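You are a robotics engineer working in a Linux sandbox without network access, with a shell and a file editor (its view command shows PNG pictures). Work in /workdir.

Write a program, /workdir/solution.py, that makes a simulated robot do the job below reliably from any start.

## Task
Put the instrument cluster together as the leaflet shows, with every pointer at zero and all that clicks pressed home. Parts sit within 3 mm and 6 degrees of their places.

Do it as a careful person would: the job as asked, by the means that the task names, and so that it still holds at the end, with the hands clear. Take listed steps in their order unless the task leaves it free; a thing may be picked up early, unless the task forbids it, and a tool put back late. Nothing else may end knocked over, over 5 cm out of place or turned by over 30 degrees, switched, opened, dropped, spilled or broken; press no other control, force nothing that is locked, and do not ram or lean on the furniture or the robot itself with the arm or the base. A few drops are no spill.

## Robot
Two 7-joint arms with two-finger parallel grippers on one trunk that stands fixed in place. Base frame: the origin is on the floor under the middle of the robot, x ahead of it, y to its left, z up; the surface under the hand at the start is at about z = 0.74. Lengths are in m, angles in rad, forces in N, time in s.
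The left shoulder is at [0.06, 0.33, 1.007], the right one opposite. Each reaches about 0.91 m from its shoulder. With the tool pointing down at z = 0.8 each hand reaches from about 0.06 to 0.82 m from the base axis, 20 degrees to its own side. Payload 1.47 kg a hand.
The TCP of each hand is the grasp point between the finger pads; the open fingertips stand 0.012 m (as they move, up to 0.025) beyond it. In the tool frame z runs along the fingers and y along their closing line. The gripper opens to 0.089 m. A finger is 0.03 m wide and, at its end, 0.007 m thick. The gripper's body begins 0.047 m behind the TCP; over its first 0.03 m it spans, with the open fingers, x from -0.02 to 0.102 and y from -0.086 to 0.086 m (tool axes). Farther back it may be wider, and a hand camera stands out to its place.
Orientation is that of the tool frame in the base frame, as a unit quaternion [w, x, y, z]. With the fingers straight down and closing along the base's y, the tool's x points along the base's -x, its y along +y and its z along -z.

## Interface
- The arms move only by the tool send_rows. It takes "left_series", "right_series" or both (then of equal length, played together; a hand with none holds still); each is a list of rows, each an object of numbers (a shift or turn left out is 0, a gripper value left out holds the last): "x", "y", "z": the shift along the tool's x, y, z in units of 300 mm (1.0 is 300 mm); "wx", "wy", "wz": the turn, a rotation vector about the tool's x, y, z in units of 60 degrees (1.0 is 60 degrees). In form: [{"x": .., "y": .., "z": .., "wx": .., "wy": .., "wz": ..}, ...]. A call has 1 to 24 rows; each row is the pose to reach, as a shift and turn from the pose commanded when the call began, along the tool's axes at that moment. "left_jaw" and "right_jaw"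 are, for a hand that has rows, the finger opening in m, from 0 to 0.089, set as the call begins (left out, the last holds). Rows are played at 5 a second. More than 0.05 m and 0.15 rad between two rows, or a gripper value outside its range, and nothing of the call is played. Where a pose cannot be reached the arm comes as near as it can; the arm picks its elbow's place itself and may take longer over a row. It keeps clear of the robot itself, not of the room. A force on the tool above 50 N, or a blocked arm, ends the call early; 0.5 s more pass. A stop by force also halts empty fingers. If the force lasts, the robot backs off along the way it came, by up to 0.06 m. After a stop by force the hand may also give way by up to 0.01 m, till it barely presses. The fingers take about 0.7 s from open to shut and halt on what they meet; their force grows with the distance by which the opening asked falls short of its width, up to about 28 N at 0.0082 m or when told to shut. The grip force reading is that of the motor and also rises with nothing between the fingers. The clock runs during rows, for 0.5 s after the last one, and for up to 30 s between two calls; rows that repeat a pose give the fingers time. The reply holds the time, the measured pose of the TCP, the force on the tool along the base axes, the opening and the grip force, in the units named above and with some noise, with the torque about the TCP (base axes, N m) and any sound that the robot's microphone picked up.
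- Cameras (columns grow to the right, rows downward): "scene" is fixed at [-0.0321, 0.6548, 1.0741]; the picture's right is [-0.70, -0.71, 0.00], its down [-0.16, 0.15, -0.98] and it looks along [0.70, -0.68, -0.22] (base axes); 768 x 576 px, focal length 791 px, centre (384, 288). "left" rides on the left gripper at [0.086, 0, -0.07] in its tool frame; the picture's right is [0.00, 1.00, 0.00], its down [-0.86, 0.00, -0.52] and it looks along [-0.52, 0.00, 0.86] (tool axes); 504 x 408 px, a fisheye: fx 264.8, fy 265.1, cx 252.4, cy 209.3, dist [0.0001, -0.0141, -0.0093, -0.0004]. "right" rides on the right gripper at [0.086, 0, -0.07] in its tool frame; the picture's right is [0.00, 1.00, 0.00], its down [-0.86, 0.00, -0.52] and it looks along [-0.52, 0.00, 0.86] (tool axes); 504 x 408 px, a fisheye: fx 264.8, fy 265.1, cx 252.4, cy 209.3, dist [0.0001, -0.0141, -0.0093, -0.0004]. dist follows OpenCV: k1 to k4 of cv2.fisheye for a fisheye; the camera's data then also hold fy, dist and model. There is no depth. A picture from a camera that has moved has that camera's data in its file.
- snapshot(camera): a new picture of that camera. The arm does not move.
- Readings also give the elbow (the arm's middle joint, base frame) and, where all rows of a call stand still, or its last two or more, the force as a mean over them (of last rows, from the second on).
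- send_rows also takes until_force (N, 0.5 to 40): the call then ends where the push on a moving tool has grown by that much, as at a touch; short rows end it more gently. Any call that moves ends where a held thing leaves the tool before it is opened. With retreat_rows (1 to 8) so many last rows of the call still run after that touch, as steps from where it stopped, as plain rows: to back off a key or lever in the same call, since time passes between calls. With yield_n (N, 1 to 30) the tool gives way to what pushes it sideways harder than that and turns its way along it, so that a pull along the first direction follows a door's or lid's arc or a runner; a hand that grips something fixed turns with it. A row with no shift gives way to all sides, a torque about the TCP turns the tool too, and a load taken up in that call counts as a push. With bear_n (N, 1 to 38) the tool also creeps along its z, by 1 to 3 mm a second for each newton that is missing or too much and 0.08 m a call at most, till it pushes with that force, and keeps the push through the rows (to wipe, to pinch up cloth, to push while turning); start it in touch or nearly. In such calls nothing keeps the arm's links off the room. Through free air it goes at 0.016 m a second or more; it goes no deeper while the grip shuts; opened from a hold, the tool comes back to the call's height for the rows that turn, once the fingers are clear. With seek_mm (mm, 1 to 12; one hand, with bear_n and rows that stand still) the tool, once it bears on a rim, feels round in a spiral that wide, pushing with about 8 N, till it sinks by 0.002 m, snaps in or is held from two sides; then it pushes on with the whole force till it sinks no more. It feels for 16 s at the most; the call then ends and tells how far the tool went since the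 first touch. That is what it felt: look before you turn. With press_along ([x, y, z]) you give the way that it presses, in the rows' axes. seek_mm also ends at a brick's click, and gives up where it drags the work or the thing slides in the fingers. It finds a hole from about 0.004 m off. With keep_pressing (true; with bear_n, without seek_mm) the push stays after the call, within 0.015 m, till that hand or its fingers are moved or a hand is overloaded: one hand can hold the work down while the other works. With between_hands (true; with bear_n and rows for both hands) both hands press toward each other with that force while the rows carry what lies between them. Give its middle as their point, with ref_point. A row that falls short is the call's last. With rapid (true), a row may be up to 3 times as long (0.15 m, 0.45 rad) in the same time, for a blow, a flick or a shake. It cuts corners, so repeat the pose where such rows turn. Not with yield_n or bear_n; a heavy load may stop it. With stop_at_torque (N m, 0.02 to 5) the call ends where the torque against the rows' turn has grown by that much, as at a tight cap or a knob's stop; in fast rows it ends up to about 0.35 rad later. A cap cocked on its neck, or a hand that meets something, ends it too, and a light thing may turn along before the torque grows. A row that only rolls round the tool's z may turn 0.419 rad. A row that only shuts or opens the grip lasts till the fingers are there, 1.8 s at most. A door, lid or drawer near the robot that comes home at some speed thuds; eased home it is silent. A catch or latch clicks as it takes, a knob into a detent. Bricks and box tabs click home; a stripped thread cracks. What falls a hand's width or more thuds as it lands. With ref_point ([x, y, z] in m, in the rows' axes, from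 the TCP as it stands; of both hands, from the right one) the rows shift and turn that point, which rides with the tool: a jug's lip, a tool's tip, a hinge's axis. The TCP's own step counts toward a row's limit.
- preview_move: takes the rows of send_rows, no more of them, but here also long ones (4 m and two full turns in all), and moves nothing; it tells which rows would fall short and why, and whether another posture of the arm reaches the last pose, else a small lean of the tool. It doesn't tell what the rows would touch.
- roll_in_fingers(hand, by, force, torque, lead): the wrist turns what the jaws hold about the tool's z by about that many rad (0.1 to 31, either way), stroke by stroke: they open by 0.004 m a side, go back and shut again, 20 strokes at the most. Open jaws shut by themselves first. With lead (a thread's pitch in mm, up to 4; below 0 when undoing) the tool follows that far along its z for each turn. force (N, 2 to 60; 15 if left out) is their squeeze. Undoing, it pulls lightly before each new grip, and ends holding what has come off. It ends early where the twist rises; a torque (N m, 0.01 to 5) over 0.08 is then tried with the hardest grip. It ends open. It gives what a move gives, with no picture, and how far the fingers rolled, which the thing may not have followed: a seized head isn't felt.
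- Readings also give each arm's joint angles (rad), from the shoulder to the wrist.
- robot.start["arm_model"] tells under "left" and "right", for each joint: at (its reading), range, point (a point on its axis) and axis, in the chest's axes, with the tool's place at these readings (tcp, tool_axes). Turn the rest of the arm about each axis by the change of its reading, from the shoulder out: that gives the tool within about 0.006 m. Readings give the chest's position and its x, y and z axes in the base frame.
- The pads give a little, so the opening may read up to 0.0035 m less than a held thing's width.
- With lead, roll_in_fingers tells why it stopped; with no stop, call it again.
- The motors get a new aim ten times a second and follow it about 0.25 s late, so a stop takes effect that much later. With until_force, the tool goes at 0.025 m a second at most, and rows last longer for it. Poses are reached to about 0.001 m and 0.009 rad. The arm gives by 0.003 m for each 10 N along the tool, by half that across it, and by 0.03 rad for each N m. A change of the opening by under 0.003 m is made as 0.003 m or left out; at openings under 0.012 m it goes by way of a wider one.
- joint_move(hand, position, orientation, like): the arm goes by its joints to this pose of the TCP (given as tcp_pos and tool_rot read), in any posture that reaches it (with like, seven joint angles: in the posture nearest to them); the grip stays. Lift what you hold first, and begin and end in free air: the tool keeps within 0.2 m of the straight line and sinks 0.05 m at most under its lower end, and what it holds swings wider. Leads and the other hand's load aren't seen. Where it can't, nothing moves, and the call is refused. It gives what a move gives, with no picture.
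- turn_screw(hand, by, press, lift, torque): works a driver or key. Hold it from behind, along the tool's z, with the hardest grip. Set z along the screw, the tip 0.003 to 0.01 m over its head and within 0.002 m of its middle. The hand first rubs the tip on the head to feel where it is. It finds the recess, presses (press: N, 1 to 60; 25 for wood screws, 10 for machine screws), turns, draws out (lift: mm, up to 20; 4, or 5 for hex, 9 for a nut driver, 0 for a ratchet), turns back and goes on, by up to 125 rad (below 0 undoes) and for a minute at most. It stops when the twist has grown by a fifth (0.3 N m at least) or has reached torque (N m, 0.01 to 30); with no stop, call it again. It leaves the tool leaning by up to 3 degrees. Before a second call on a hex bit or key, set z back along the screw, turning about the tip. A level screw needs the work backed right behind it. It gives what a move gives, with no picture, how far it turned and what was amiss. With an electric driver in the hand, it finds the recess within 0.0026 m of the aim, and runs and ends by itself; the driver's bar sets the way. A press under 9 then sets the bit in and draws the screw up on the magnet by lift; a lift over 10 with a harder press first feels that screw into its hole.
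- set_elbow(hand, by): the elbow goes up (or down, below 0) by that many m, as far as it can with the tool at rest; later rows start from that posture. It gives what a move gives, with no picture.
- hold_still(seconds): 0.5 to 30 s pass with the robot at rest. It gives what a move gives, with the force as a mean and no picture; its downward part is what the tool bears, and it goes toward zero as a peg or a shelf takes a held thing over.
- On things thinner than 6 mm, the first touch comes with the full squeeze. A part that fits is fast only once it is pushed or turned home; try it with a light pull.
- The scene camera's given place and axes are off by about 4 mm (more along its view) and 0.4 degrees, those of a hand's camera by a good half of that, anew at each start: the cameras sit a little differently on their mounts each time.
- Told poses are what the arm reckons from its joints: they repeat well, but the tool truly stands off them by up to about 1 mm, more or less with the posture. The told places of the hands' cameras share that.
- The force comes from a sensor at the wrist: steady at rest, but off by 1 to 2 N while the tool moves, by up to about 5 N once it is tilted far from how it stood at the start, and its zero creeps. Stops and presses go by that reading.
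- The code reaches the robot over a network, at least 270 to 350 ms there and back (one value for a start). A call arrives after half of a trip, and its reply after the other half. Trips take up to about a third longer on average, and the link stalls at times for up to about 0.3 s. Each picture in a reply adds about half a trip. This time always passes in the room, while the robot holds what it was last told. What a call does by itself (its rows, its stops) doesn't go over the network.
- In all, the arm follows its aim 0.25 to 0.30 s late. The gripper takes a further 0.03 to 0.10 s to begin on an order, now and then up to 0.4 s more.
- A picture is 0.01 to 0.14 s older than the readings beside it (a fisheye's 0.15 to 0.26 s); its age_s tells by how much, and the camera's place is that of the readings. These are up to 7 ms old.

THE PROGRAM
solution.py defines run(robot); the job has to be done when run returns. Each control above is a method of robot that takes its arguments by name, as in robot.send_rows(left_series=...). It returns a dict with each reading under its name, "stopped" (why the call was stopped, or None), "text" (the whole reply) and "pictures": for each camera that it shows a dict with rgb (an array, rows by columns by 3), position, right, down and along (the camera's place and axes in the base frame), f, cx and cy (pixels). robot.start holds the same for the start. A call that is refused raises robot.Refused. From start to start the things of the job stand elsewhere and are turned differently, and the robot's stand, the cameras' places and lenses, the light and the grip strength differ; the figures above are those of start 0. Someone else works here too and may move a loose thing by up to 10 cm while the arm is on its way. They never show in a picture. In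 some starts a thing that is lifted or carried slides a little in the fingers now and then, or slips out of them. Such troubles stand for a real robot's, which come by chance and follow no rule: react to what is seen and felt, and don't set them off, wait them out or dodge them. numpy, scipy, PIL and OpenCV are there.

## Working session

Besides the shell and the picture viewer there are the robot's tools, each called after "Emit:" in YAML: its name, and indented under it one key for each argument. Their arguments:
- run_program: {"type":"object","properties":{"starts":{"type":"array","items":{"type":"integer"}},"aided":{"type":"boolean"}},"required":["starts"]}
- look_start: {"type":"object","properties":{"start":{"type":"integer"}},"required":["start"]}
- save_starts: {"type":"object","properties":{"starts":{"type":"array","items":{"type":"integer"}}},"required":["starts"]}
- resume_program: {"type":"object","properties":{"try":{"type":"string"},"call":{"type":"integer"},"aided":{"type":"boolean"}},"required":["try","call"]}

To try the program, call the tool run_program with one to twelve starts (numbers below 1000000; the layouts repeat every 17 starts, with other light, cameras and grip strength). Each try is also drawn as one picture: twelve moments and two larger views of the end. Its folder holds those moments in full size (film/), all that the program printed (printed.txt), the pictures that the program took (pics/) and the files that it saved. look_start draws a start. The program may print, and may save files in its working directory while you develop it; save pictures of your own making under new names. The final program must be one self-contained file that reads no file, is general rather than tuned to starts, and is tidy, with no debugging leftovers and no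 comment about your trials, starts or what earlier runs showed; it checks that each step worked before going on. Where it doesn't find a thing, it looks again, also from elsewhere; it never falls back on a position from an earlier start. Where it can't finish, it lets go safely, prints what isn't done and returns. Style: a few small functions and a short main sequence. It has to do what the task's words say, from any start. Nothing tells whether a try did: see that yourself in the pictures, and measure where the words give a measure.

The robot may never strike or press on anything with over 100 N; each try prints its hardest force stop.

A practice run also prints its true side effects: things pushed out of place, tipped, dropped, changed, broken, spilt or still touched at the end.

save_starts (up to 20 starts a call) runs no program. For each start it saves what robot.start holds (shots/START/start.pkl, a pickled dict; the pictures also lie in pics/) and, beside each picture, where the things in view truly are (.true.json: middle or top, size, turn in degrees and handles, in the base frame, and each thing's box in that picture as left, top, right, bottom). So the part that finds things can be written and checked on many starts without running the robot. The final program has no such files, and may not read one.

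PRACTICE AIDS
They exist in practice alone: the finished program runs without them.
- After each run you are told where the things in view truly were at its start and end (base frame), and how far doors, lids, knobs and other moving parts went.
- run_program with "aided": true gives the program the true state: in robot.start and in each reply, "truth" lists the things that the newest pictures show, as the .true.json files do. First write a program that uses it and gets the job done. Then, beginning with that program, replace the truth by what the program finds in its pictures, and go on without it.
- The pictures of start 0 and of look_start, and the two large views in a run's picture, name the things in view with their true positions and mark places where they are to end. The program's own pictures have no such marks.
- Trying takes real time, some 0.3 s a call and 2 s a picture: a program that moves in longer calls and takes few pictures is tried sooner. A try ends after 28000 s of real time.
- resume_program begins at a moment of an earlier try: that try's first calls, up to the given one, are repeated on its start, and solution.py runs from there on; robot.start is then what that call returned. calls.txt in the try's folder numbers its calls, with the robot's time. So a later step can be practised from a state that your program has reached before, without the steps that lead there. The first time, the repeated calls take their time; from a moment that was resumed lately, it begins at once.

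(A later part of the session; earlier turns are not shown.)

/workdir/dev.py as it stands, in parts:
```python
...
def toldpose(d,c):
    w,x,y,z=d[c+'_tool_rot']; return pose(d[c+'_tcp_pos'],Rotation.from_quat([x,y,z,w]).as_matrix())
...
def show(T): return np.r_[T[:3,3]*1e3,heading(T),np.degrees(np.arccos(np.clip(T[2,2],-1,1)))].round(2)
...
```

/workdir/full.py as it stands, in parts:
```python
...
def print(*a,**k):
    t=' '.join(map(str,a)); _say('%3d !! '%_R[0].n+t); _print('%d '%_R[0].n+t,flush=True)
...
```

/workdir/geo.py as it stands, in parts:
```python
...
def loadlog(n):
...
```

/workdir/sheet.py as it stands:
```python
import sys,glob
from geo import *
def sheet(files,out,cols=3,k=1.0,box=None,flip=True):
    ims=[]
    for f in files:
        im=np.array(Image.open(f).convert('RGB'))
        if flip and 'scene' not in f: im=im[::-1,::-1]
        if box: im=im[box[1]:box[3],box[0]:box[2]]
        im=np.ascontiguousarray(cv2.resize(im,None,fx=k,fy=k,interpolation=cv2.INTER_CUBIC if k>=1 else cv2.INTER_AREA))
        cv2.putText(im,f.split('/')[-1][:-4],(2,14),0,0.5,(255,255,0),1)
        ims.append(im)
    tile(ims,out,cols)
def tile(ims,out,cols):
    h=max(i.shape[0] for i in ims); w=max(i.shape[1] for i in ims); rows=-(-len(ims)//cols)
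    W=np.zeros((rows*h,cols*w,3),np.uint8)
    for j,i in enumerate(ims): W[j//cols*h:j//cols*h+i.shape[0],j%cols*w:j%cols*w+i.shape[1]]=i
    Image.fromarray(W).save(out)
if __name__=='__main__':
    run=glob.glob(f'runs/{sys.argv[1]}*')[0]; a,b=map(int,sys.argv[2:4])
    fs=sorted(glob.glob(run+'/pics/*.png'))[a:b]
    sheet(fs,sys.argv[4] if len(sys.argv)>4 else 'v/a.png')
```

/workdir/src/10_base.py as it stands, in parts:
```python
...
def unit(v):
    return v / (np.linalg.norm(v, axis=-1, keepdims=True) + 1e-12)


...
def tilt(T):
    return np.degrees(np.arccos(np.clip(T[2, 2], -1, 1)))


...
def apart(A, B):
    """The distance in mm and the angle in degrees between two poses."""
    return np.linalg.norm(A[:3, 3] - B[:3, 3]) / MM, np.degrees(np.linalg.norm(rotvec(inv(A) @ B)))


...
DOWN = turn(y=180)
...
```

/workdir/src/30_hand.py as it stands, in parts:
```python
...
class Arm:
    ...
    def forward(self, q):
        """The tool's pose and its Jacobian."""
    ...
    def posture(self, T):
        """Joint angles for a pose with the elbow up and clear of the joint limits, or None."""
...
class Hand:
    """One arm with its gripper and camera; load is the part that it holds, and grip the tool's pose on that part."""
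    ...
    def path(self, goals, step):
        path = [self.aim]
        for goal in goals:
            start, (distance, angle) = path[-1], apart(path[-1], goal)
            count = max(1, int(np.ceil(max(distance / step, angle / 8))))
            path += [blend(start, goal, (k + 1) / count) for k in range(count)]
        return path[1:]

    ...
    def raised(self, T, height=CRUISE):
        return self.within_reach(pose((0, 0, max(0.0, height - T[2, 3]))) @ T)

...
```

View /workdir/start0/pics/000_scene.png

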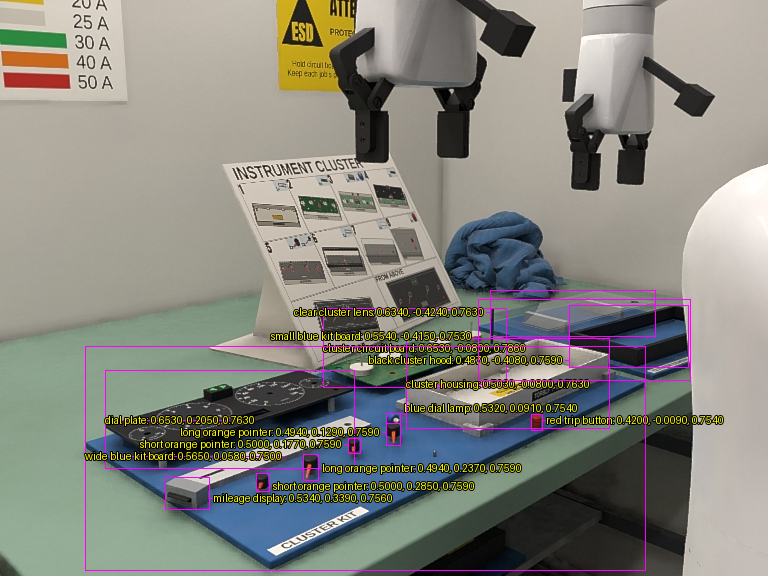

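```bash
cd /workdir && cat dev.py nt.sh calls.py tr.py lp.py ed.py; ls runs | tail -20
```

```text
"""offline helpers: exec the sources, rebuild views from logs"""
import glob,sys,types
import numpy as np
from PIL import Image
import geo
from geo import loadlog,withrgb,rundir
from sheet import tile
np.set_printoptions(suppress=True,precision=3,linewidth=200)
for _f in sorted(glob.glob('/workdir/src/*.py')): exec(compile(open(_f).read(),_f,'exec'))
def note(*a): pass
class FakeHand:
    def __init__(s,side): s.side=side; s.mount=CAMERA; s.width=88.9; s.white=None
def toldpose(d,c):
    w,x,y,z=d[c+'_tool_rot']; return pose(d[c+'_tcp_pos'],Rotation.from_quat([x,y,z,w]).as_matrix())
def views_of(n,hands=None):
    hands=hands or {c:FakeHand(c) for c in('left','right')}; out=[]
    for i,name,kw,d in loadlog(n):
        for c in hands:
            if c+'_grip_width' in d: hands[c].width=d[c+'_grip_width']*1e3; hands[c].pose=toldpose(d,c)
            if c in d['pictures'] and 'file' in d['pictures'][c]:
                v=View(withrgb(d['pictures'][c]),hands[c]); v.call=i; v.side=c; v.truth=d.get('truth'); out.append(v)
    return out,hands
def at(x,y,z,yaw=-90): return pose((x,y,z))@turn(z=yaw)
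def show(T): return np.r_[T[:3,3]*1e3,heading(T),np.degrees(np.arccos(np.clip(T[2,2],-1,1)))].round(2)
def overlay(v,items,k=3,crop=None,gamma=0.75):
    im=cv2.resize((255*(v.rgb/255)**gamma).astype(np.uint8),None,fx=k,fy=k,interpolation=cv2.INTER_CUBIC); px=[]
    for j,(shape,T) in enumerate(items):
        C=inv(v.camera)@T; E=shape.edges(inv(C)[:3,3]); P=apply(C,E[:,:3]); ok=v.shows(P)
        for u,o in zip(v.project(P),ok):
            cv2.circle(im,(int((u[0]+.5)*k),int((u[1]+.5)*k)),1,[(255,0,0),(255,255,0),(0,255,255),(255,0,255)][j%4] if o else (90,90,255),-1)
        px.append(v.project(P).mean(0))
    if crop:
        im=np.pad(im,((crop,crop),(crop,crop),(0,0))); c=np.clip((px[0]*k).astype(int),0,[504*k,408*k])+crop; im=im[c[1]-crop//2:c[1]+crop//2,c[0]-crop//2:c[0]+crop//2]
    return np.ascontiguousarray(im[::-1,::-1])
import pickle
def survey(n):
    d=glob.glob('/workdir/runs/01[67]_start%d'%n)[0]; f=open(d+'/log.pkl','rb'); hands={c:FakeHand(c) for c in('left','right')}; V=[]; truth={}
    while True:
        try: i,name,kw,r=pickle.load(f)
        except EOFError: break
        for t in r.get('truth') or []: truth[(t['name'],tuple(t['centre']))]=t
        for c in hands:
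            if c+'_grip_width' in r: hands[c].pose=toldpose(r,c)
            if c in r['pictures']:
                p=dict(r['pictures'][c]); p['rgb']=np.array(Image.open(d+'/lp/'+p['key']).convert('RGB')); v=View(p,hands[c]); v.call=i; v.side=c; V.append(v)
    return V,hands,list(truth.values())
def named(truth,word): return [t for t in truth if word in t['name']]
def zoomed(v,P,size=40,px=200):
    g=(np.arange(px)+.5)*size/px-size/2
    W=np.array(P)+np.stack(np.broadcast_arrays(-g[:,None],-g[None,:],0),-1)*MM
    return np.clip(sample(v.rgb,v.project(apply(inv(v.camera),W)),cv2.INTER_CUBIC),0,255).astype(np.uint8)
def best_view(V,P):
    def cost(v):
        c=apply(inv(v.camera),np.array([P])); return np.linalg.norm(c)/max(unit(c)[0,2],.1)+(0 if v.shows(c)[0] else 9)
    return min(V,key=cost)

def off(A,B):
    D=inv(A)@B; return np.r_[D[:3,3]*1e3,np.degrees(rotvec(D))].round(2)
def truepose(t,shape):
    return pose(t['centre'])@turn(z=t['yaw'])@pose(-shape.middle)
def _ready(n):
    "survey views of a layout with calibrated, white balanced hands"
    V,hands,T=survey(n); V=[v for v in V if v.call>0]; H=truepose(named(T,'housing')[0],HOUSING)
    for c,h in hands.items():
        W=[v for v in V if v.side==c]; h.white=W[-2].white(); P=[Part(HOUSING,H),Part(CIRCUIT,H@shift(0,150,-16.4))]; h.share=calibrate(h,W[-2:],P); h.housing=P[0].pose; h.circuit=P[1].pose
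    return V,hands,T,H

def ready(n):
    import os
    V,hands,T=survey(n); V=[v for v in V if v.call>0]; T=[t for t in T if 'yaw' in t]; H=truepose(named(T,'housing')[0],HOUSING); f='/workdir/v/cal%d.pkl'%n
    if not os.path.exists(f):
        _,h2,_,_=_ready(n); pickle.dump({c:h.__dict__ for c,h in h2.items()},open(f,'wb'))
    for c,d in pickle.load(open(f,'rb')).items(): hands[c].__dict__.update(d)
    return V,hands,T,H
def patchview(v,shape,T,size=None,px=240,extra=()):
    "a zoomed view with the outline of the painted shape"
    c=apply(inv(v.camera)@T,shape.middle); half=size or shape.radius/MM+6
    across=unit(np.cross((0,1,0),c)); F=pose(c,np.transpose([-across,-np.cross(unit(c),across),unit(c)])); st=np.linspace(-half,half,px); P=apply(F,grid(st,st))
    im=np.clip(255*(np.maximum(sample(v.rgb,v.project(P),cv2.INTER_CUBIC),0)/255)**.8,0,255).astype(np.uint8)
    for k,(sh,W) in enumerate([(shape,T),*extra]):
        I=inv(W)@v.camera; d,paint=sh.cast(I[:3,3],unit(P)@I[:3,:3].T)
        e=(paint!=np.roll(paint,1,0))|(paint!=np.roll(paint,1,1)); im[e]=[(255,0,0),(255,255,0),(0,255,255)][k%3]
    return im
def label(im,t): cv2.putText(im,str(t),(2,12),0,.42,(255,255,0),1); return im

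def live(n):
    "views of a full run by call, with the hands calibrated as in that run"
    V,hands=views_of(n); V={v.call:v for v in V if v.call>0}
    for l in open(rundir(n)+'/notes.txt'):
        w=l.split()
        if w[1:2]==['calibrated']:
            h=hands[w[2]]; x=list(map(float,w[4:])); h.mount=CAMERA@nudge(x); h.white=V[max(c for c in V if c<int(w[0]))].white()
    return V,hands
def sheet_of(ims,cols,name='v/a.png'):
    h,w=ims[0].shape[:2]; out=np.zeros((h*((len(ims)-1)//cols+1),w*cols,3),np.uint8)
    for k,im in enumerate(ims): out[k//cols*h:k//cols*h+h,k%cols*w:k%cols*w+w]=im
    Image.fromarray(out).save(name)
#!/bin/bash
# nt.sh RUN START FROM TO : notes between calls, without survey finds
awk -v a=$3 -v b=$4 '{c=($1=="==")?c:$1+0} c>=a && c<=b' /workdir/runs/$(printf %03d $1)_start$2/notes.txt | grep -v ' found ' | grep '^[ =0-9][ =0-9]' | grep -v '^  [ A-Za-z~]' | cut -c1-${5:-80}
"""calls.py RUN[:start] a b : short list of logged calls"""
import sys,re
from dev import *
import geo
a,b=int(sys.argv[2]),int(sys.argv[3]); last={}
for i,name,kw,d in loadlog(sys.argv[1]):
    if not a<=i<=b: continue
    sides=[c for c in('left','right') if c+'_series' in kw or kw.get('hand')==c]
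    s='%d %s'%(i,name[:5])
    if 'refused' in d: print(s,d['refused'][:200]); continue
    for c in sides:
        s+=' %s n%d %s w%.1f F%s'%(c[0],len(kw.get(c+'_series',[])),(np.array(d[c+'_tcp_pos'])*1e3).round(1).tolist(),d[c+'_grip_width']*1e3,np.round(d[c+'_ft_force'],1).tolist())
    s+=' '+' '.join('%s=%s'%(k.replace('until_force','uf').replace('left_','').replace('right_',''),round(v,4) if isinstance(v,float) else v) for k,v in kw.items() if not k.endswith('series') and k not in('hand','position','orientation','like'))
    print(s,'t%.0f'%d.get('time_s',0),(d.get('stopped') or '')[:50],d.get('heard') or '','REACH' if 'out of reach' in d.get('text','') else '')
"""tr.py RUN:START word : history of the true pose of things"""
import sys
from geo import loadlog
last={}
for i,name,kw,d in loadlog(sys.argv[1]):
    if len(sys.argv)>3 and not int(sys.argv[3])<=i<=int(sys.argv[4]): continue
    ts=[t for t in d.get('truth') or [] if any(w in t['name'] for w in sys.argv[2].split(',')) and 'centre' in t]
    for t in ts:
        s=(t['name'],tuple(t['centre']),t.get('yaw'),t.get('tilt'))
        if s not in last: print(i,*s,t.get('foot_top_z'))
        last[s]=1
"""lp.py RUN call,call,... [k] [x0 y0 x1 y1]: sheet of logged pictures (turned 180)"""
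import sys,glob
from sheet import sheet
from geo import rundir
r=rundir(sys.argv[1]); fs=sorted((f for f in glob.glob(r+'/lp/*.png') if 'scene' not in f),key=lambda f:int(f.split('/')[-1].split('_')[0]))
if '-' in sys.argv[2]:
    a,b=map(int,sys.argv[2].split('-')); fs=[f for f in fs if a<=int(f.split('/')[-1].split('_')[0])<=b]
else: fs=[f for c in sys.argv[2].split(',') for f in fs if int(f.split('/')[-1].split('_')[0])==int(c)]
k=float(sys.argv[3]) if len(sys.argv)>3 else 1; box=list(map(int,sys.argv[4:8])) or None
w=(box[2]-box[0] if box else 504)*k
sheet(fs,'v/a.png',cols=max(1,min(len(fs),int(1560//w))),k=k,box=box); print([f.split('/')[-1][:9] for f in fs])
def sub(p,a,b):
    p='/workdir/'+p; s=open(p).read(); assert s.count(a)==1,(p,a,s.count(a)); open(p,'w').write(s.replace(a,b))
def between(p,a,b,new):
    "replaces the text from a up to (not including) b; b None: to the end"
    p='/workdir/'+p; s=open(p).read(); assert s.count(a)==1,(p,a,s.count(a)); i=s.index(a); j=len(s) if b is None else s.index(b,i+1); open(p,'w').write(s[:i]+new+s[j:])
022_start7
023_start0
023_start3
023_start7
024_start0
024_start14
024_start3
024_start7
025_start1
025_start10
025_start14
025_start5
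026_start0
026_start1
026_start2
026_start3
026_start4
026_start5
026_start6
026_start7
```

```bash
cd /workdir && cat > t41.py <<'E'
from dev import *
import pickle,os
n=0
for d in sorted(glob.glob('runs/0[12]*_start*')):
    if not os.path.exists(d+'/log.pkl'): continue
    f=open(d+'/log.pkl','rb'); last={}; t=0
    while True:
        try: i,name,kw,r=pickle.load(f)
        except EOFError: break
        if name=='joint_move':
            h=kw['hand']; dq=np.array(kw.get('like',last[h]))-last[h]
            if 'refused' in r: print(d,i,h,'REF',dq.round(1),r['refused'][:260])
            else:
                n+=1
                if n%12==0: print(d,i,h,'dt %.1f'%(r['time_s']-t),dq.round(1),(np.array(r[h+'_joint angles'])-kw.get('like',0)).round(2), '|', r['text'].split('\n')[0][:100] if n<30 else '')
        for c in('left','right'):
            if c+'_joint angles' in r: last[c]=np.array(r[c+'_joint angles'])
        t=r.get('time_s',t)
print(n)
E
python3 t41.py | cut -c1-330 | head -50
```

```text
runs/010_start0 81 left dt 2.8 [ 0.8  0.4 -0.7 -0.4  0.4  0.2  0. ] [-0.02 -0.01  0.03 -0.   -0.02 -0.    0.02] | time_s: 159.0
runs/011_start0 53 left dt 2.7 [ 0.8 -0.1 -0.4  0.1  0.2 -0.1  0.4] [ 0.02  0.   -0.02 -0.    0.02  0.   -0.01] | time_s: 109.0
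runs/012_start0 5 left dt 4.1 [ 0.   0.1 -0.  -0.2  0.   0.1 -2.1] [-0. -0.  0.  0. -0. -0.  0.] | 
runs/012_start0 141 left dt 2.7 [ 0.2 -1.2 -1.2  1.3  0.5 -0.3  0. ] [-0.02  0.    0.02  0.    0.01  0.   -0.  ] | 
runs/013_start0 81 left dt 2.8 [ 0.8  0.4 -0.7 -0.4  0.4  0.2  0. ] [-0.02 -0.01  0.03 -0.   -0.02 -0.    0.02] | 
runs/014_start0 5 left dt 4.1 [ 0.   0.1 -0.  -0.2  0.   0.1 -2.1] [-0. -0.  0.  0. -0. -0.  0.] | 
runs/014_start0 129 left dt 4.4 [ 0.2 -1.2 -1.3  1.3  0.5 -0.3  0. ] [-0.02  0.    0.01  0.    0.01 -0.   -0.  ] | 
runs/015_start0 9 right dt 4.9 [ 1.   0.8 -0.2 -0.6 -0.1 -0.2 -3.4] [-0.02  0.    0.03 -0.01 -0.01  0.    0.01] | 
runs/015_start0 139 left dt 4.9 [-0.5  0.6  0.4  0.   1.9  0.3  3.4] [ 0.01  0.   -0.02 -0.    0.    0.01  0.  ] | 
runs/016_start10 19 left dt 4.1 [-0.   0.2 -0.1 -0.4  0.3  0.5 -2.2] [-0.03  0.    0.03  0.   -0.01 -0.    0.01] | 
runs/016_start2 19 left dt 4.3 [-0.1  0.2  0.  -0.4  0.3  0.5 -2.2] [-0.02  0.    0.03 -0.   -0.02  0.    0.01] | 
runs/016_start5 19 left dt 4.4 [ 0.9  0.  -1.  -0.3  0.7  0.3 -2.5] [-0.04  0.    0.04 -0.   -0.01  0.    0.01] | 
runs/016_start8 19 left dt 4.2 [ 0.1  0.1 -0.2 -0.3  0.5  0.4 -2.4] [-0.01 -0.    0.01  0.   -0.01 -0.    0.01] | 
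runs/017_start13 19 left dt 4.1 [-0.   0.2 -0.1 -0.3  0.4  0.4 -2.3] [ 0.    0.   -0.01 -0.    0.    0.01 -0.  ] | 
runs/017_start16 19 left dt 4.2 [ 0.   0.1 -0.1 -0.3  0.5  0.4 -2.4] [-0.01  0.    0.01 -0.   -0.    0.    0.01] | 
runs/019_start0 17 right dt 3.7 [-0.1  0.2 -0.  -0.3  0.3  0.5 -2.3] [-0.03  0.    0.04 -0.01 -0.01  0.01  0.  ] | 
runs/019_start0 129 left dt 4.6 [-0.   0.   0.  -0.  -0.   0.  -3.1] [-0.06  0.    0.06 -0.   -0.01  0.    0.01] | 
runs/020_start0 61 right dt 3.3 [-1.  -0.8 -0.1  0.8  0.3 -0.3  1.8] [ 0.04  0.   -0.04  0.   -0.02 -0.    0.02] | 
runs/020_start3 17 right dt 3.6 [-0.1  0.1 -0.  -0.3  0.4  0.4 -2.3] [-0.03 -0.    0.04  0.   -0.02 -0.    0.02] | 
runs/020_start3 148 left dt 2.5 [-0.8 -0.  -0.5 -0.1  0.3  0.2 -1.4] [ 0.02  0.   -0.02 -0.   -0.02  0.    0.01] | 
runs/021_start0 93 right dt 6.0 [-0.  -0.3 -0.   0.3 -0.6  0.2 -4.3] [-0.13  0.    0.13 -0.   -0.02 -0.    0.01] | 
runs/021_start3 61 right dt 2.8 [-1.2 -0.9 -0.1  0.9  0.3 -0.3  1.6] [ 0.03 -0.   -0.03  0.01 -0.01 -0.01  0.01] | 
runs/021_start3 131 left dt 7.1 [-1.4 -0.7  1.7  0.4 -0.7 -0.5 -5.6] [ 0.26 -0.25 -0.25 -0.1  -0.12  0.33  0.1 ] | 
runs/021_start3 263 right dt 4.1 [ 1.3  1.  -0.1 -1.   0.3  0.   2.6] [-0.01  0.    0.02 -0.   -0.01 -0.    0.  ] | 
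runs/021_start3 478 right dt 5.9 [ 0.1 -0.1 -0.   0.  -0.6  0.4 -4.4] [-0.05  0.    0.05 -0.   -0.02 -0.    0.02] | 
runs/021_start3 641 left REF [ 1.5  0.6  0.5 -0.8 -0.1  0.5  2.1] it found no way there; nothing moved
runs/022_start0 3 left dt 5.0 [-0.1  0.5  0.2 -0.2 -0.2 -0.6  3.5] [ 0.03  0.   -0.04 -0.    0.02  0.   -0.01] | 
runs/022_start10 59 left dt 7.2 [-0.1  0.3 -0.6 -0.4  0.4  0.2  5.5] [-0.  0. -0. -0.  0.  0. -0.] | 
runs/022_start10 177 right REF [-0.3 -0.   0.5  0.  -0.9  0.4 -4.8] it found no way there; nothing moved
runs/022_start7 3 left dt 5.0 [-0.   0.6  0.3 -0.2 -0.2 -0.7  3.5] [ 0. -0. -0.  0.  0. -0. -0.] | 
runs/022_start7 77 left REF [ 0.4  0.2 -0.1  0.   0.9  0.1 -4.7] it found no way there; nothing moved
runs/022_start7 131 left dt 2.9 [-0.6 -0.7  0.1  0.4 -0.9 -0.5  1.7] [ 0.02 -0.   -0.02  0.   -0.01  0.    0.01] | 
runs/022_start7 330 left dt 4.3 [-0.2 -0.4 -0.1  0.8  1.3  0.  -2.8] [-0.01 -0.    0.    0.    0.    0.   -0.  ] | 
runs/022_start7 438 left dt 2.6 [ 1.  -0.3 -0.4  0.3 -0.8 -0.   1.3] [-0.03  0.    0.03  0.01  0.03 -0.01 -0.02] | 
runs/026_start0 531 right REF [-2.7  2.3  1.6  0.1  1.4 -0.4 -0.3] it found no way there; nothing moved
runs/026_start2 150 right REF [ 2.6  1.3 -2.4  0.  -0.5 -0.   0.2] it found no way there; nothing moved
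runs/026_start4 326 left dt 7.8 [ 2.7  1.9 -2.4  0.1 -0.7 -0.   0.2] [-0.   -0.04  0.05 -0.07  0.    0.12 -0.02] | 
384
```

```bash
cd /workdir && cat > t42.py <<'E'
from dev import *
import pickle,os
out=[]
for run in ('025:5','025:10','026:1','026:3','026:5','026:7'):
    L=loadlog(run.lstrip('0')); st=L[0][3]; hands={}
    class R: start=st
    for c in('left','right'): hands[c]=Hand(R,c)
    last={c:hands[c].pose for c in hands}
    for i,name,kw,d in L[1:]:
        if 'refused' in d or 'left_tcp_pos' not in d: continue
        for c,h in hands.items():
            T=toldpose(d,c); dist,ang=apart(T,last[c])
            if dist>100 or ang>25:
                A,B=h.raised(last[c]),h.raised(T); qa,qb=h.arm.posture(A),h.arm.posture(B)
                if qa is not None and qb is not None:
                    P=[h.arm.forward(qa+(qb-qa)*t)[0] for t in np.linspace(0,1,15)]
                    p=np.array([x[:3,3] for x in P]); u=unit(p[-1]-p[0]); dev=p-p[0]-np.outer((p-p[0])@u,u)
                    sink=min(p[0,2],p[-1,2])-p[:,2].min(); tl=max(tilt(x@DOWN) for x in P)-max(tilt(P[0]@DOWN),tilt(P[-1]@DOWN))
                    out.append((np.hypot(*dev[:,:2].T).max()*1e3,sink*1e3,tl,dev[:,0].max()*1e3,dist,np.abs(qb-qa).max(),run,i,c,show(A)[:4],show(B)[:4]))
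            last[c]=T
a=np.array([o[:6] for o in out]); print(len(a)); print(np.percentile(a,[50,90,99,100],axis=0).round(1))
for k in (0,1,2):
    for o in sorted(out,key=lambda o:-o[k])[:4]: print(np.round(o[:6],1),*o[6:])
E
OMP_NUM_THREADS=1 python3 t42.py
```

```text
586
[[ 11.8   0.    0.    5.5 230.4   0.9]
 [ 75.1   0.5   0.   72.7 484.9   2.8]
 [137.1  28.3   4.7 132.9 673.3   3.5]
 [205.3  29.4   5.6 205.2 767.    3.7]]
[205.3   0.    0.  205.2 767.    1.9] 026:3 329 left [ 436.89 -262.09  875.1   -73.74] [391.2  500.1  947.6    0.08]
[202.7   0.    0.  202.5 762.7   1.9] 026:3 383 left [ 442.41 -256.76  875.3  -107.98] [392.8  500.7  945.1   -0.02]
[142.5   0.    0.  139.9 691.4   1.3] 025:5 287 left [394.2  500.6  944.5   -0.26] [ 541.1  -161.4   875.    -44.21]
[138.    0.    0.  133.8 675.4   2.6] 026:1 263 right [ 392.9  -500.1   944.4     0.24] [569.4  150.8  907.4  -89.89]
[ 15.3  29.4   0.    0.  117.1   2.5] 026:1 441 left [634.8 244.  875.   -4.7] [533.5  211.3  875.   -90.06]
[ 20.   28.9   0.    0.  152.7   1.1] 026:3 280 left [ 535.    75.6  875.  -106.1] [483.3  210.7  875.   -90.14]
[ 12.7  28.8   0.    0.5 109.8   3. ] 026:1 567 left [615.1  155.1  875.    13.44] [535.   211.5  875.   -89.56]
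[12.  28.6  4.5  0.  57.8  2.5] 025:10 401 left [514.5  325.9  875.   179.99] [514.6  362.6  875.3  -15.46]
[ 54.6   0.    5.6  46.6 268.9   1.1] 026:1 637 left [487.6  39.5 894.1  -0.1] [346.5  268.4  895.3    0.04]
[ 54.4   0.    5.5  46.3 269.1   1.1] 026:1 768 left [487.6   39.4  894.8    0.02] [346.6  268.6  894.8    0.02]
[ 54.5   0.    5.4  46.2 269.4   1.1] 026:1 680 left [487.5   39.   895.8   -0.14] [346.2  268.4  894.6   -0.12]
[ 53.8   0.    5.4  45.9 269.4   1.1] 026:1 813 left [487.5  39.  895.1   0. ] [346.5 268.5 895.8   0. ]
```

```bash
cd /workdir && grep -H '!!' runs/02[2-6]_start*/notes.txt | grep -v cpu | sed 's/runs\///; s/\/notes.txt//' | cut -c1-130
```

```text
022_start0: 56 !! circuit board: the circuit board did not go down
022_start0: 57 !! ^
022_start10:111 !! lamp: the lamp cannot be reached
022_start10:177 !! lamp: it found no way there; nothing moved
022_start10:186 !! Not done: lamp, lamp, lamp, lamp, dial plate, pointer, pointer, pointer, pointer, hood, lens, button
022_start7: 77 !! display: it found no way there; nothing moved
022_start7:204 !! lamp: the lamp left the fingers
022_start7:299 !! lamp: the lamp left the fingers
022_start7:467 !! lamp: there is no room for the dial plate
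022_start7:468 !! _dial(bench)
023_start0:323 !! button: the button cannot be reached
023_start0:356 !! button: the button cannot be reached
023_start0:360 !! Not done: button
023_start3:242 !! pointer: the short pointer did not go in
023_start3:363 !! lens: the lens is no longer there
023_start3:386 !! lens: the lens is no longer there
023_start3:389 !! Not done: lens, button
023_start7:292 !! lens: there was no click
023_start7:366 !! lens: no lens is to be seen
023_start7:369 !! Not done: lens, button
024_start0:262 !! lens: the lens has been moved
024_start0:297 !! lens: the lens has been moved
024_start0:300 !! Not done: lens, catches of the lens, button
024_start14:143 !! circuit board: the circuit board did not go in
024_start14:259 !! circuit board: the circuit board did not go in
024_start14:261 !! a pose is out of reach
024_start14:263 !! Not done: circuit board, dial plate, pointer, pointer, pointer, pointer, hood, lens, catches of the lens, butto
024_start3:263 !! lens: the lens has been moved
024_start3:297 !! lens: the lens has been moved
024_start3:300 !! Not done: lens, catches of the lens, button
024_start7:274 !! lens: the lens has been moved
024_start7:309 !! lens: the lens has been moved
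024_start7:312 !! Not done: lens, catches of the lens, button
025_start1:408 !! button: the button did not go in
025_start1:517 !! button: the button did not go in
025_start1:524 !! Not done: button
025_start10: 88 !! dial plate: the dial plate does not lie right
025_start10:424 !! The cluster is put together.
025_start14:219 !! pointer: there was no click
025_start14:272 !! pointer: the short pointer is no longer there
025_start14:275 !! Not done: pointer, hood, lens, catches of the lens, button
025_start5:351 !! The cluster is put together.
026_start0:189 !! lamp: the lamp left the fingers
026_start0:387 !! lamp: no lamp is to be seen
026_start0:478 !! lamp: no lamp is to be seen
026_start0:531 !! lamp: it found no way there; nothing moved
026_start0:535 !! Not done: lamp, dial plate, pointer, pointer, pointer, pointer, hood, lens, catches of the lens, button
026_start1:178 !! lamp: the fingers missed the lamp
026_start1:223 !! lamp: the fingers missed the lamp
026_start1:406 !! lamp: the lamp did not go in
026_start1:531 !! lamp: the lamp did not go in
026_start1:538 !! the arm did not get through
026_start1:683 !! lamp: no lamp is to be seen
026_start1:771 !! lamp: no lamp is to be seen
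026_start1:859 !! lamp: no lamp is to be seen
026_start1:861 !! Not done: lamp, lamp, dial plate, pointer, pointer, pointer, pointer, hood, lens, catches of the lens, button
026_start2:150 !! lamp: it found no way there; nothing moved
026_start2:309 !! lamp: there is no way in for the lamp
026_start2:368 !! lamp: the lamp does not keep its place
026_start2:423 !! lamp: the lamp does not keep its place
026_start2:426 !! Not done: lamp, lamp, dial plate, pointer, pointer, pointer, pointer, hood, lens, catches of the lens, button
026_start3:292 !! lamp: there is no way in for the lamp
026_start3:326 !! lamp: the fingers missed the lamp
026_start3:380 !! lamp: the lamp does not keep its place
026_start3:383 !! Not done: lamp, dial plate, pointer, pointer, pointer, pointer, hood, lens, catches of the lens, button
026_start4:534 !! lens: a pose is out of reach
026_start4:565 !! lens: a pose is out of reach
026_start4:596 !! lens: a pose is out of reach
026_start4:599 !! Not done: lens, catches of the lens, button
026_start5:170 !! display: the display did not go in
026_start5:258 !! display: the display could not be stood up
026_start5:342 !! display: the display could not be stood up
026_start5:345 !! Not done: display, lamp, lamp, lamp, lamp, dial plate, pointer, pointer, pointer, pointer, hood, lens, catches o
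026_start6:109 !! lamp: a pose is out of reach
026_start6:126 !! lamp: a pose is out of reach
026_start6:144 !! lamp: a pose is out of reach
026_start6:147 !! Not done: lamp, lamp, lamp, lamp, dial plate, pointer, pointer, pointer, pointer, hood, lens, catches of the len
026_start7:251 !! lamp: the fingers missed the lamp
026_start7:294 !! lamp: there is no way in for the lamp
026_start7:381 !! lamp: the lamp does not keep its place
026_start7:384 !! Not done: lamp, dial plate, pointer, pointer, pointer, pointer, hood, lens, catches of the lens, button
```

```bash
cd /workdir && cat > t43.py <<'E'
import json,glob
for n in range(17):
    T={}
    for f in glob.glob('shots/%d/pics/*.true.json'%n)+glob.glob('shots/%d/*.true.json'%n):
        d=json.load(open(f)); d=d if isinstance(d,list) else d.get('things',d)
        for t in d:
            if 'centre' in t: T[(t['name'],tuple(t['centre']))]=t
    s=''
    for w in ('housing','lens','hood','small blue','dial plate','leaflet','button'):
        for t in T.values():
            if w in t['name']: s+=' %s(%d,%d,%s)'%(w[:4],t['centre'][0]*1e3,t['centre'][1]*1e3,t.get('yaw'))
    print(n,s)
print([ (t['name'],t.get('size')) for t in T.values()])
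E
python3 t43.py; cat geo.py | head -60
```

```text
0  hous(503,-80,-90.0) lens(634,-424,-96.0) hood(487,-408,-96.0) smal(554,-415,-96.0) dial(653,205,-90.0) butt(420,-9,-32.0)
1  hous(503,20,-90.0) lens(651,-320,-97.0) hood(504,-302,-97.0) dial(727,319,1.0) butt(404,79,120.0)
2  hous(553,-30,-90.0) lens(691,-352,-80.0) hood(545,-377,-80.0) dial(750,304,15.0) butt(627,141,156.0)
3  hous(453,20,-90.0) lens(594,-313,-86.0) hood(447,-323,-86.0) dial(603,305,-90.0) butt(680,147,-93.0)
4  hous(553,20,-90.0) lens(690,-305,-81.0) hood(543,-327,-81.0) dial(703,305,-90.0) butt(619,177,83.0)
5  hous(453,20,-90.0) lens(618,-308,-89.0) hood(416,-316,-87.0) smal(538,-309,-89.0) dial(603,305,-90.0) butt(385,286,159.0)
6  hous(403,-80,-90.0) lens(545,-385,-90.0) hood(334,-460,87.0) dial(606,267,42.0) butt(340,83,104.0)
7  hous(453,-80,-90.0) lens(593,-403,-81.0) hood(424,-519,88.0) dial(684,259,20.0) butt(494,102,171.0)
8  hous(453,-30,-90.0) lens(607,-379,-95.0) hood(385,-370,85.0) dial(626,278,77.0) butt(364,265,-31.0)
9  hous(503,-80,-90.0) lens(655,-405,-94.0) hood(479,-436,99.0) smal(575,-400,-94.0) dial(653,205,-90.0) butt(427,-4,-1.0)
10  hous(553,70,-90.0) lens(710,-246,-86.0) hood(528,-280,107.0) dial(764,420,-173.0) butt(451,365,125.0)
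11  hous(503,20,-90.0) lens(664,-286,-90.0) hood(516,-286,-90.0) dial(657,387,105.0) butt(734,226,169.0)
12  hous(453,20,-90.0) lens(597,-296,-92.0) hood(403,-360,-80.0) dial(603,305,-90.0) butt(683,354,142.0)
13  hous(503,-30,-90.0) lens(649,-358,-93.0) hood(489,-448,78.0) dial(720,317,44.0) butt(444,124,-170.0)
14  hous(603,-30,-90.0) lens(750,-373,-84.0) hood(614,-398,101.0) dial(753,255,-90.0) butt(555,329,96.0)
15  hous(503,70,-90.0) lens(671,-250,-88.0) hood(494,-295,-93.0) dial(728,427,176.0) butt(456,240,8.0)
16  hous(453,-30,-90.0) lens(623,-366,-90.0) hood(446,-439,108.0) dial(640,340,-174.0) butt(365,260,55.0)
[('cluster circuit board', [0.248, 0.096, 0.052]), ('dial plate', [0.248, 0.096, 0.03]), ('blue dial lamp', [0.012, 0.012, 0.019]), ('blue dial lamp', [0.012, 0.012, 0.019]), ('blue dial lamp', [0.012, 0.012, 0.019]), ('blue dial lamp', [0.012, 0.012, 0.019]), ('mileage display', [0.034, 0.016, 0.02]), ('long orange pointer', [0.032, 0.032, 0.01]), ('long orange pointer', [0.032, 0.032, 0.01]), ('short orange pointer', [0.017, 0.017, 0.01]), ('short orange pointer', [0.017, 0.017, 0.01]), ('black cluster hood', [0.262, 0.11, 0.023]), ('clear cluster lens', [0.268, 0.116, 0.012]), ('red trip button', [0.011, 0.011, 0.013]), ('cluster housing', [0.256, 0.104, 0.03]), ('wide blue kit board', [0.57, 0.31, 0.02])]
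import numpy as np, cv2, json, pickle
from PIL import Image
def loadpic(path):
    p=json.load(open(path.replace('.png','.json')))
    p={k:(np.array(v) if isinstance(v,list) else v) for k,v in p.items()}
    p['rgb']=np.array(Image.open(path).convert('RGB'))
    return p
def camR(p): return np.array([p['right'],p['down'],p['along']],float)
def project(p,P):
    P=np.asarray(P,float); c=(P-p['position'])@camR(p).T
    if 'dist' in p:
        r=np.hypot(c[...,0],c[...,1]); th=np.arctan2(r,c[...,2]); k=p['dist']; t2=th*th
        d=th*(1+t2*(k[0]+t2*(k[1]+t2*(k[2]+t2*k[3]))))/np.maximum(r,1e-12)
        return np.stack([p['cx']+p['f']*c[...,0]*d,p['cy']+p['fy']*c[...,1]*d],-1)
    return np.stack([p['cx']+p['f']*c[...,0]/c[...,2],p['cy']+p['f']*c[...,1]/c[...,2]],-1)
def ray(p,uv):
    uv=np.asarray(uv,float)
    x=(uv[...,0]-p['cx'])/p['f']; y=(uv[...,1]-p['cy'])/p.get('fy',p['f'])
    if 'dist' in p:
        d=np.hypot(x,y); th=d.copy(); k=p['dist']
        for _ in range(12):
            t2=th*th; th=d/(1+t2*(k[0]+t2*(k[1]+t2*(k[2]+t2*k[3]))))
        s=np.sin(th)/np.maximum(d,1e-12); c=np.stack([x*s,y*s,np.cos(th)],-1)
    else:
        c=np.stack([x,y,np.ones_like(x)],-1); c/=np.linalg.norm(c,axis=-1,keepdims=True)
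    return c@camR(p)
def onplane(p,uv,z):
    d=ray(p,uv); t=(z-p['position'][2])/d[...,2]
    return p['position']+d*t[...,None]
def tri(obs):
    A=np.zeros((3,3)); b=np.zeros(3)
    for p,uv in obs:
        d=ray(p,uv); M=np.eye(3)-np.outer(d,d); A+=M; b+=M@p['position']
    X=np.linalg.solve(A,b)
    return X,[float(np.linalg.norm(project(p,X)-uv)) for p,uv in obs]
def warp(p,origin,u,v,w,h,res,interp=cv2.INTER_CUBIC):
    """picture of the plane origin+a*u+b*v, centred, a to the right, b down"""
    a=(np.arange(int(w/res))+.5)*res-w/2; b=(np.arange(int(h/res))+.5)*res-h/2
    P=np.asarray(origin,float)+a[None,:,None]*np.asarray(u,float)+b[:,None,None]*np.asarray(v,float)
    uv=project(p,P).astype(np.float32)
    return cv2.remap(p['rgb'],uv[...,0],uv[...,1],interp)
def zoom(p,P,size=0.04,px=360,up=(0,0,1)):
    """virtual pinhole view centred at P, size m wide at P"""
    P=np.asarray(P,float); d=P-p['position']; d/=np.linalg.norm(d)
    r=np.cross(d,up); r/=np.linalg.norm(r); dn=np.cross(d,r)
    return warp(p,P,r,dn,size,size,size/px)
import glob
def rundir(n):
    n,_,s=str(n).partition(':'); return sorted(glob.glob('/workdir/runs/%03d_*'%int(n)+('start'+s if s else '')))[0]
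def loadlog(n):
    out=[]; f=open(rundir(n)+'/log.pkl','rb')
    while True:
        try: out.append(pickle.load(f))
        except EOFError: break
    files=sorted(glob.glob(rundir(n)+'/pics/*.png')); q={c:[x for x in files if x.endswith(c+'.png')] for c in('left','right','scene')}
    for i,name,kw,d in out:
        for c,p in d['pictures'].items():
            if 'key' in p: p['file']=glob.glob('/workdir/runs/*/lp/'+p['key'])[0]
            elif q[c]: p['file']=q[c].pop(0)
    return out
```

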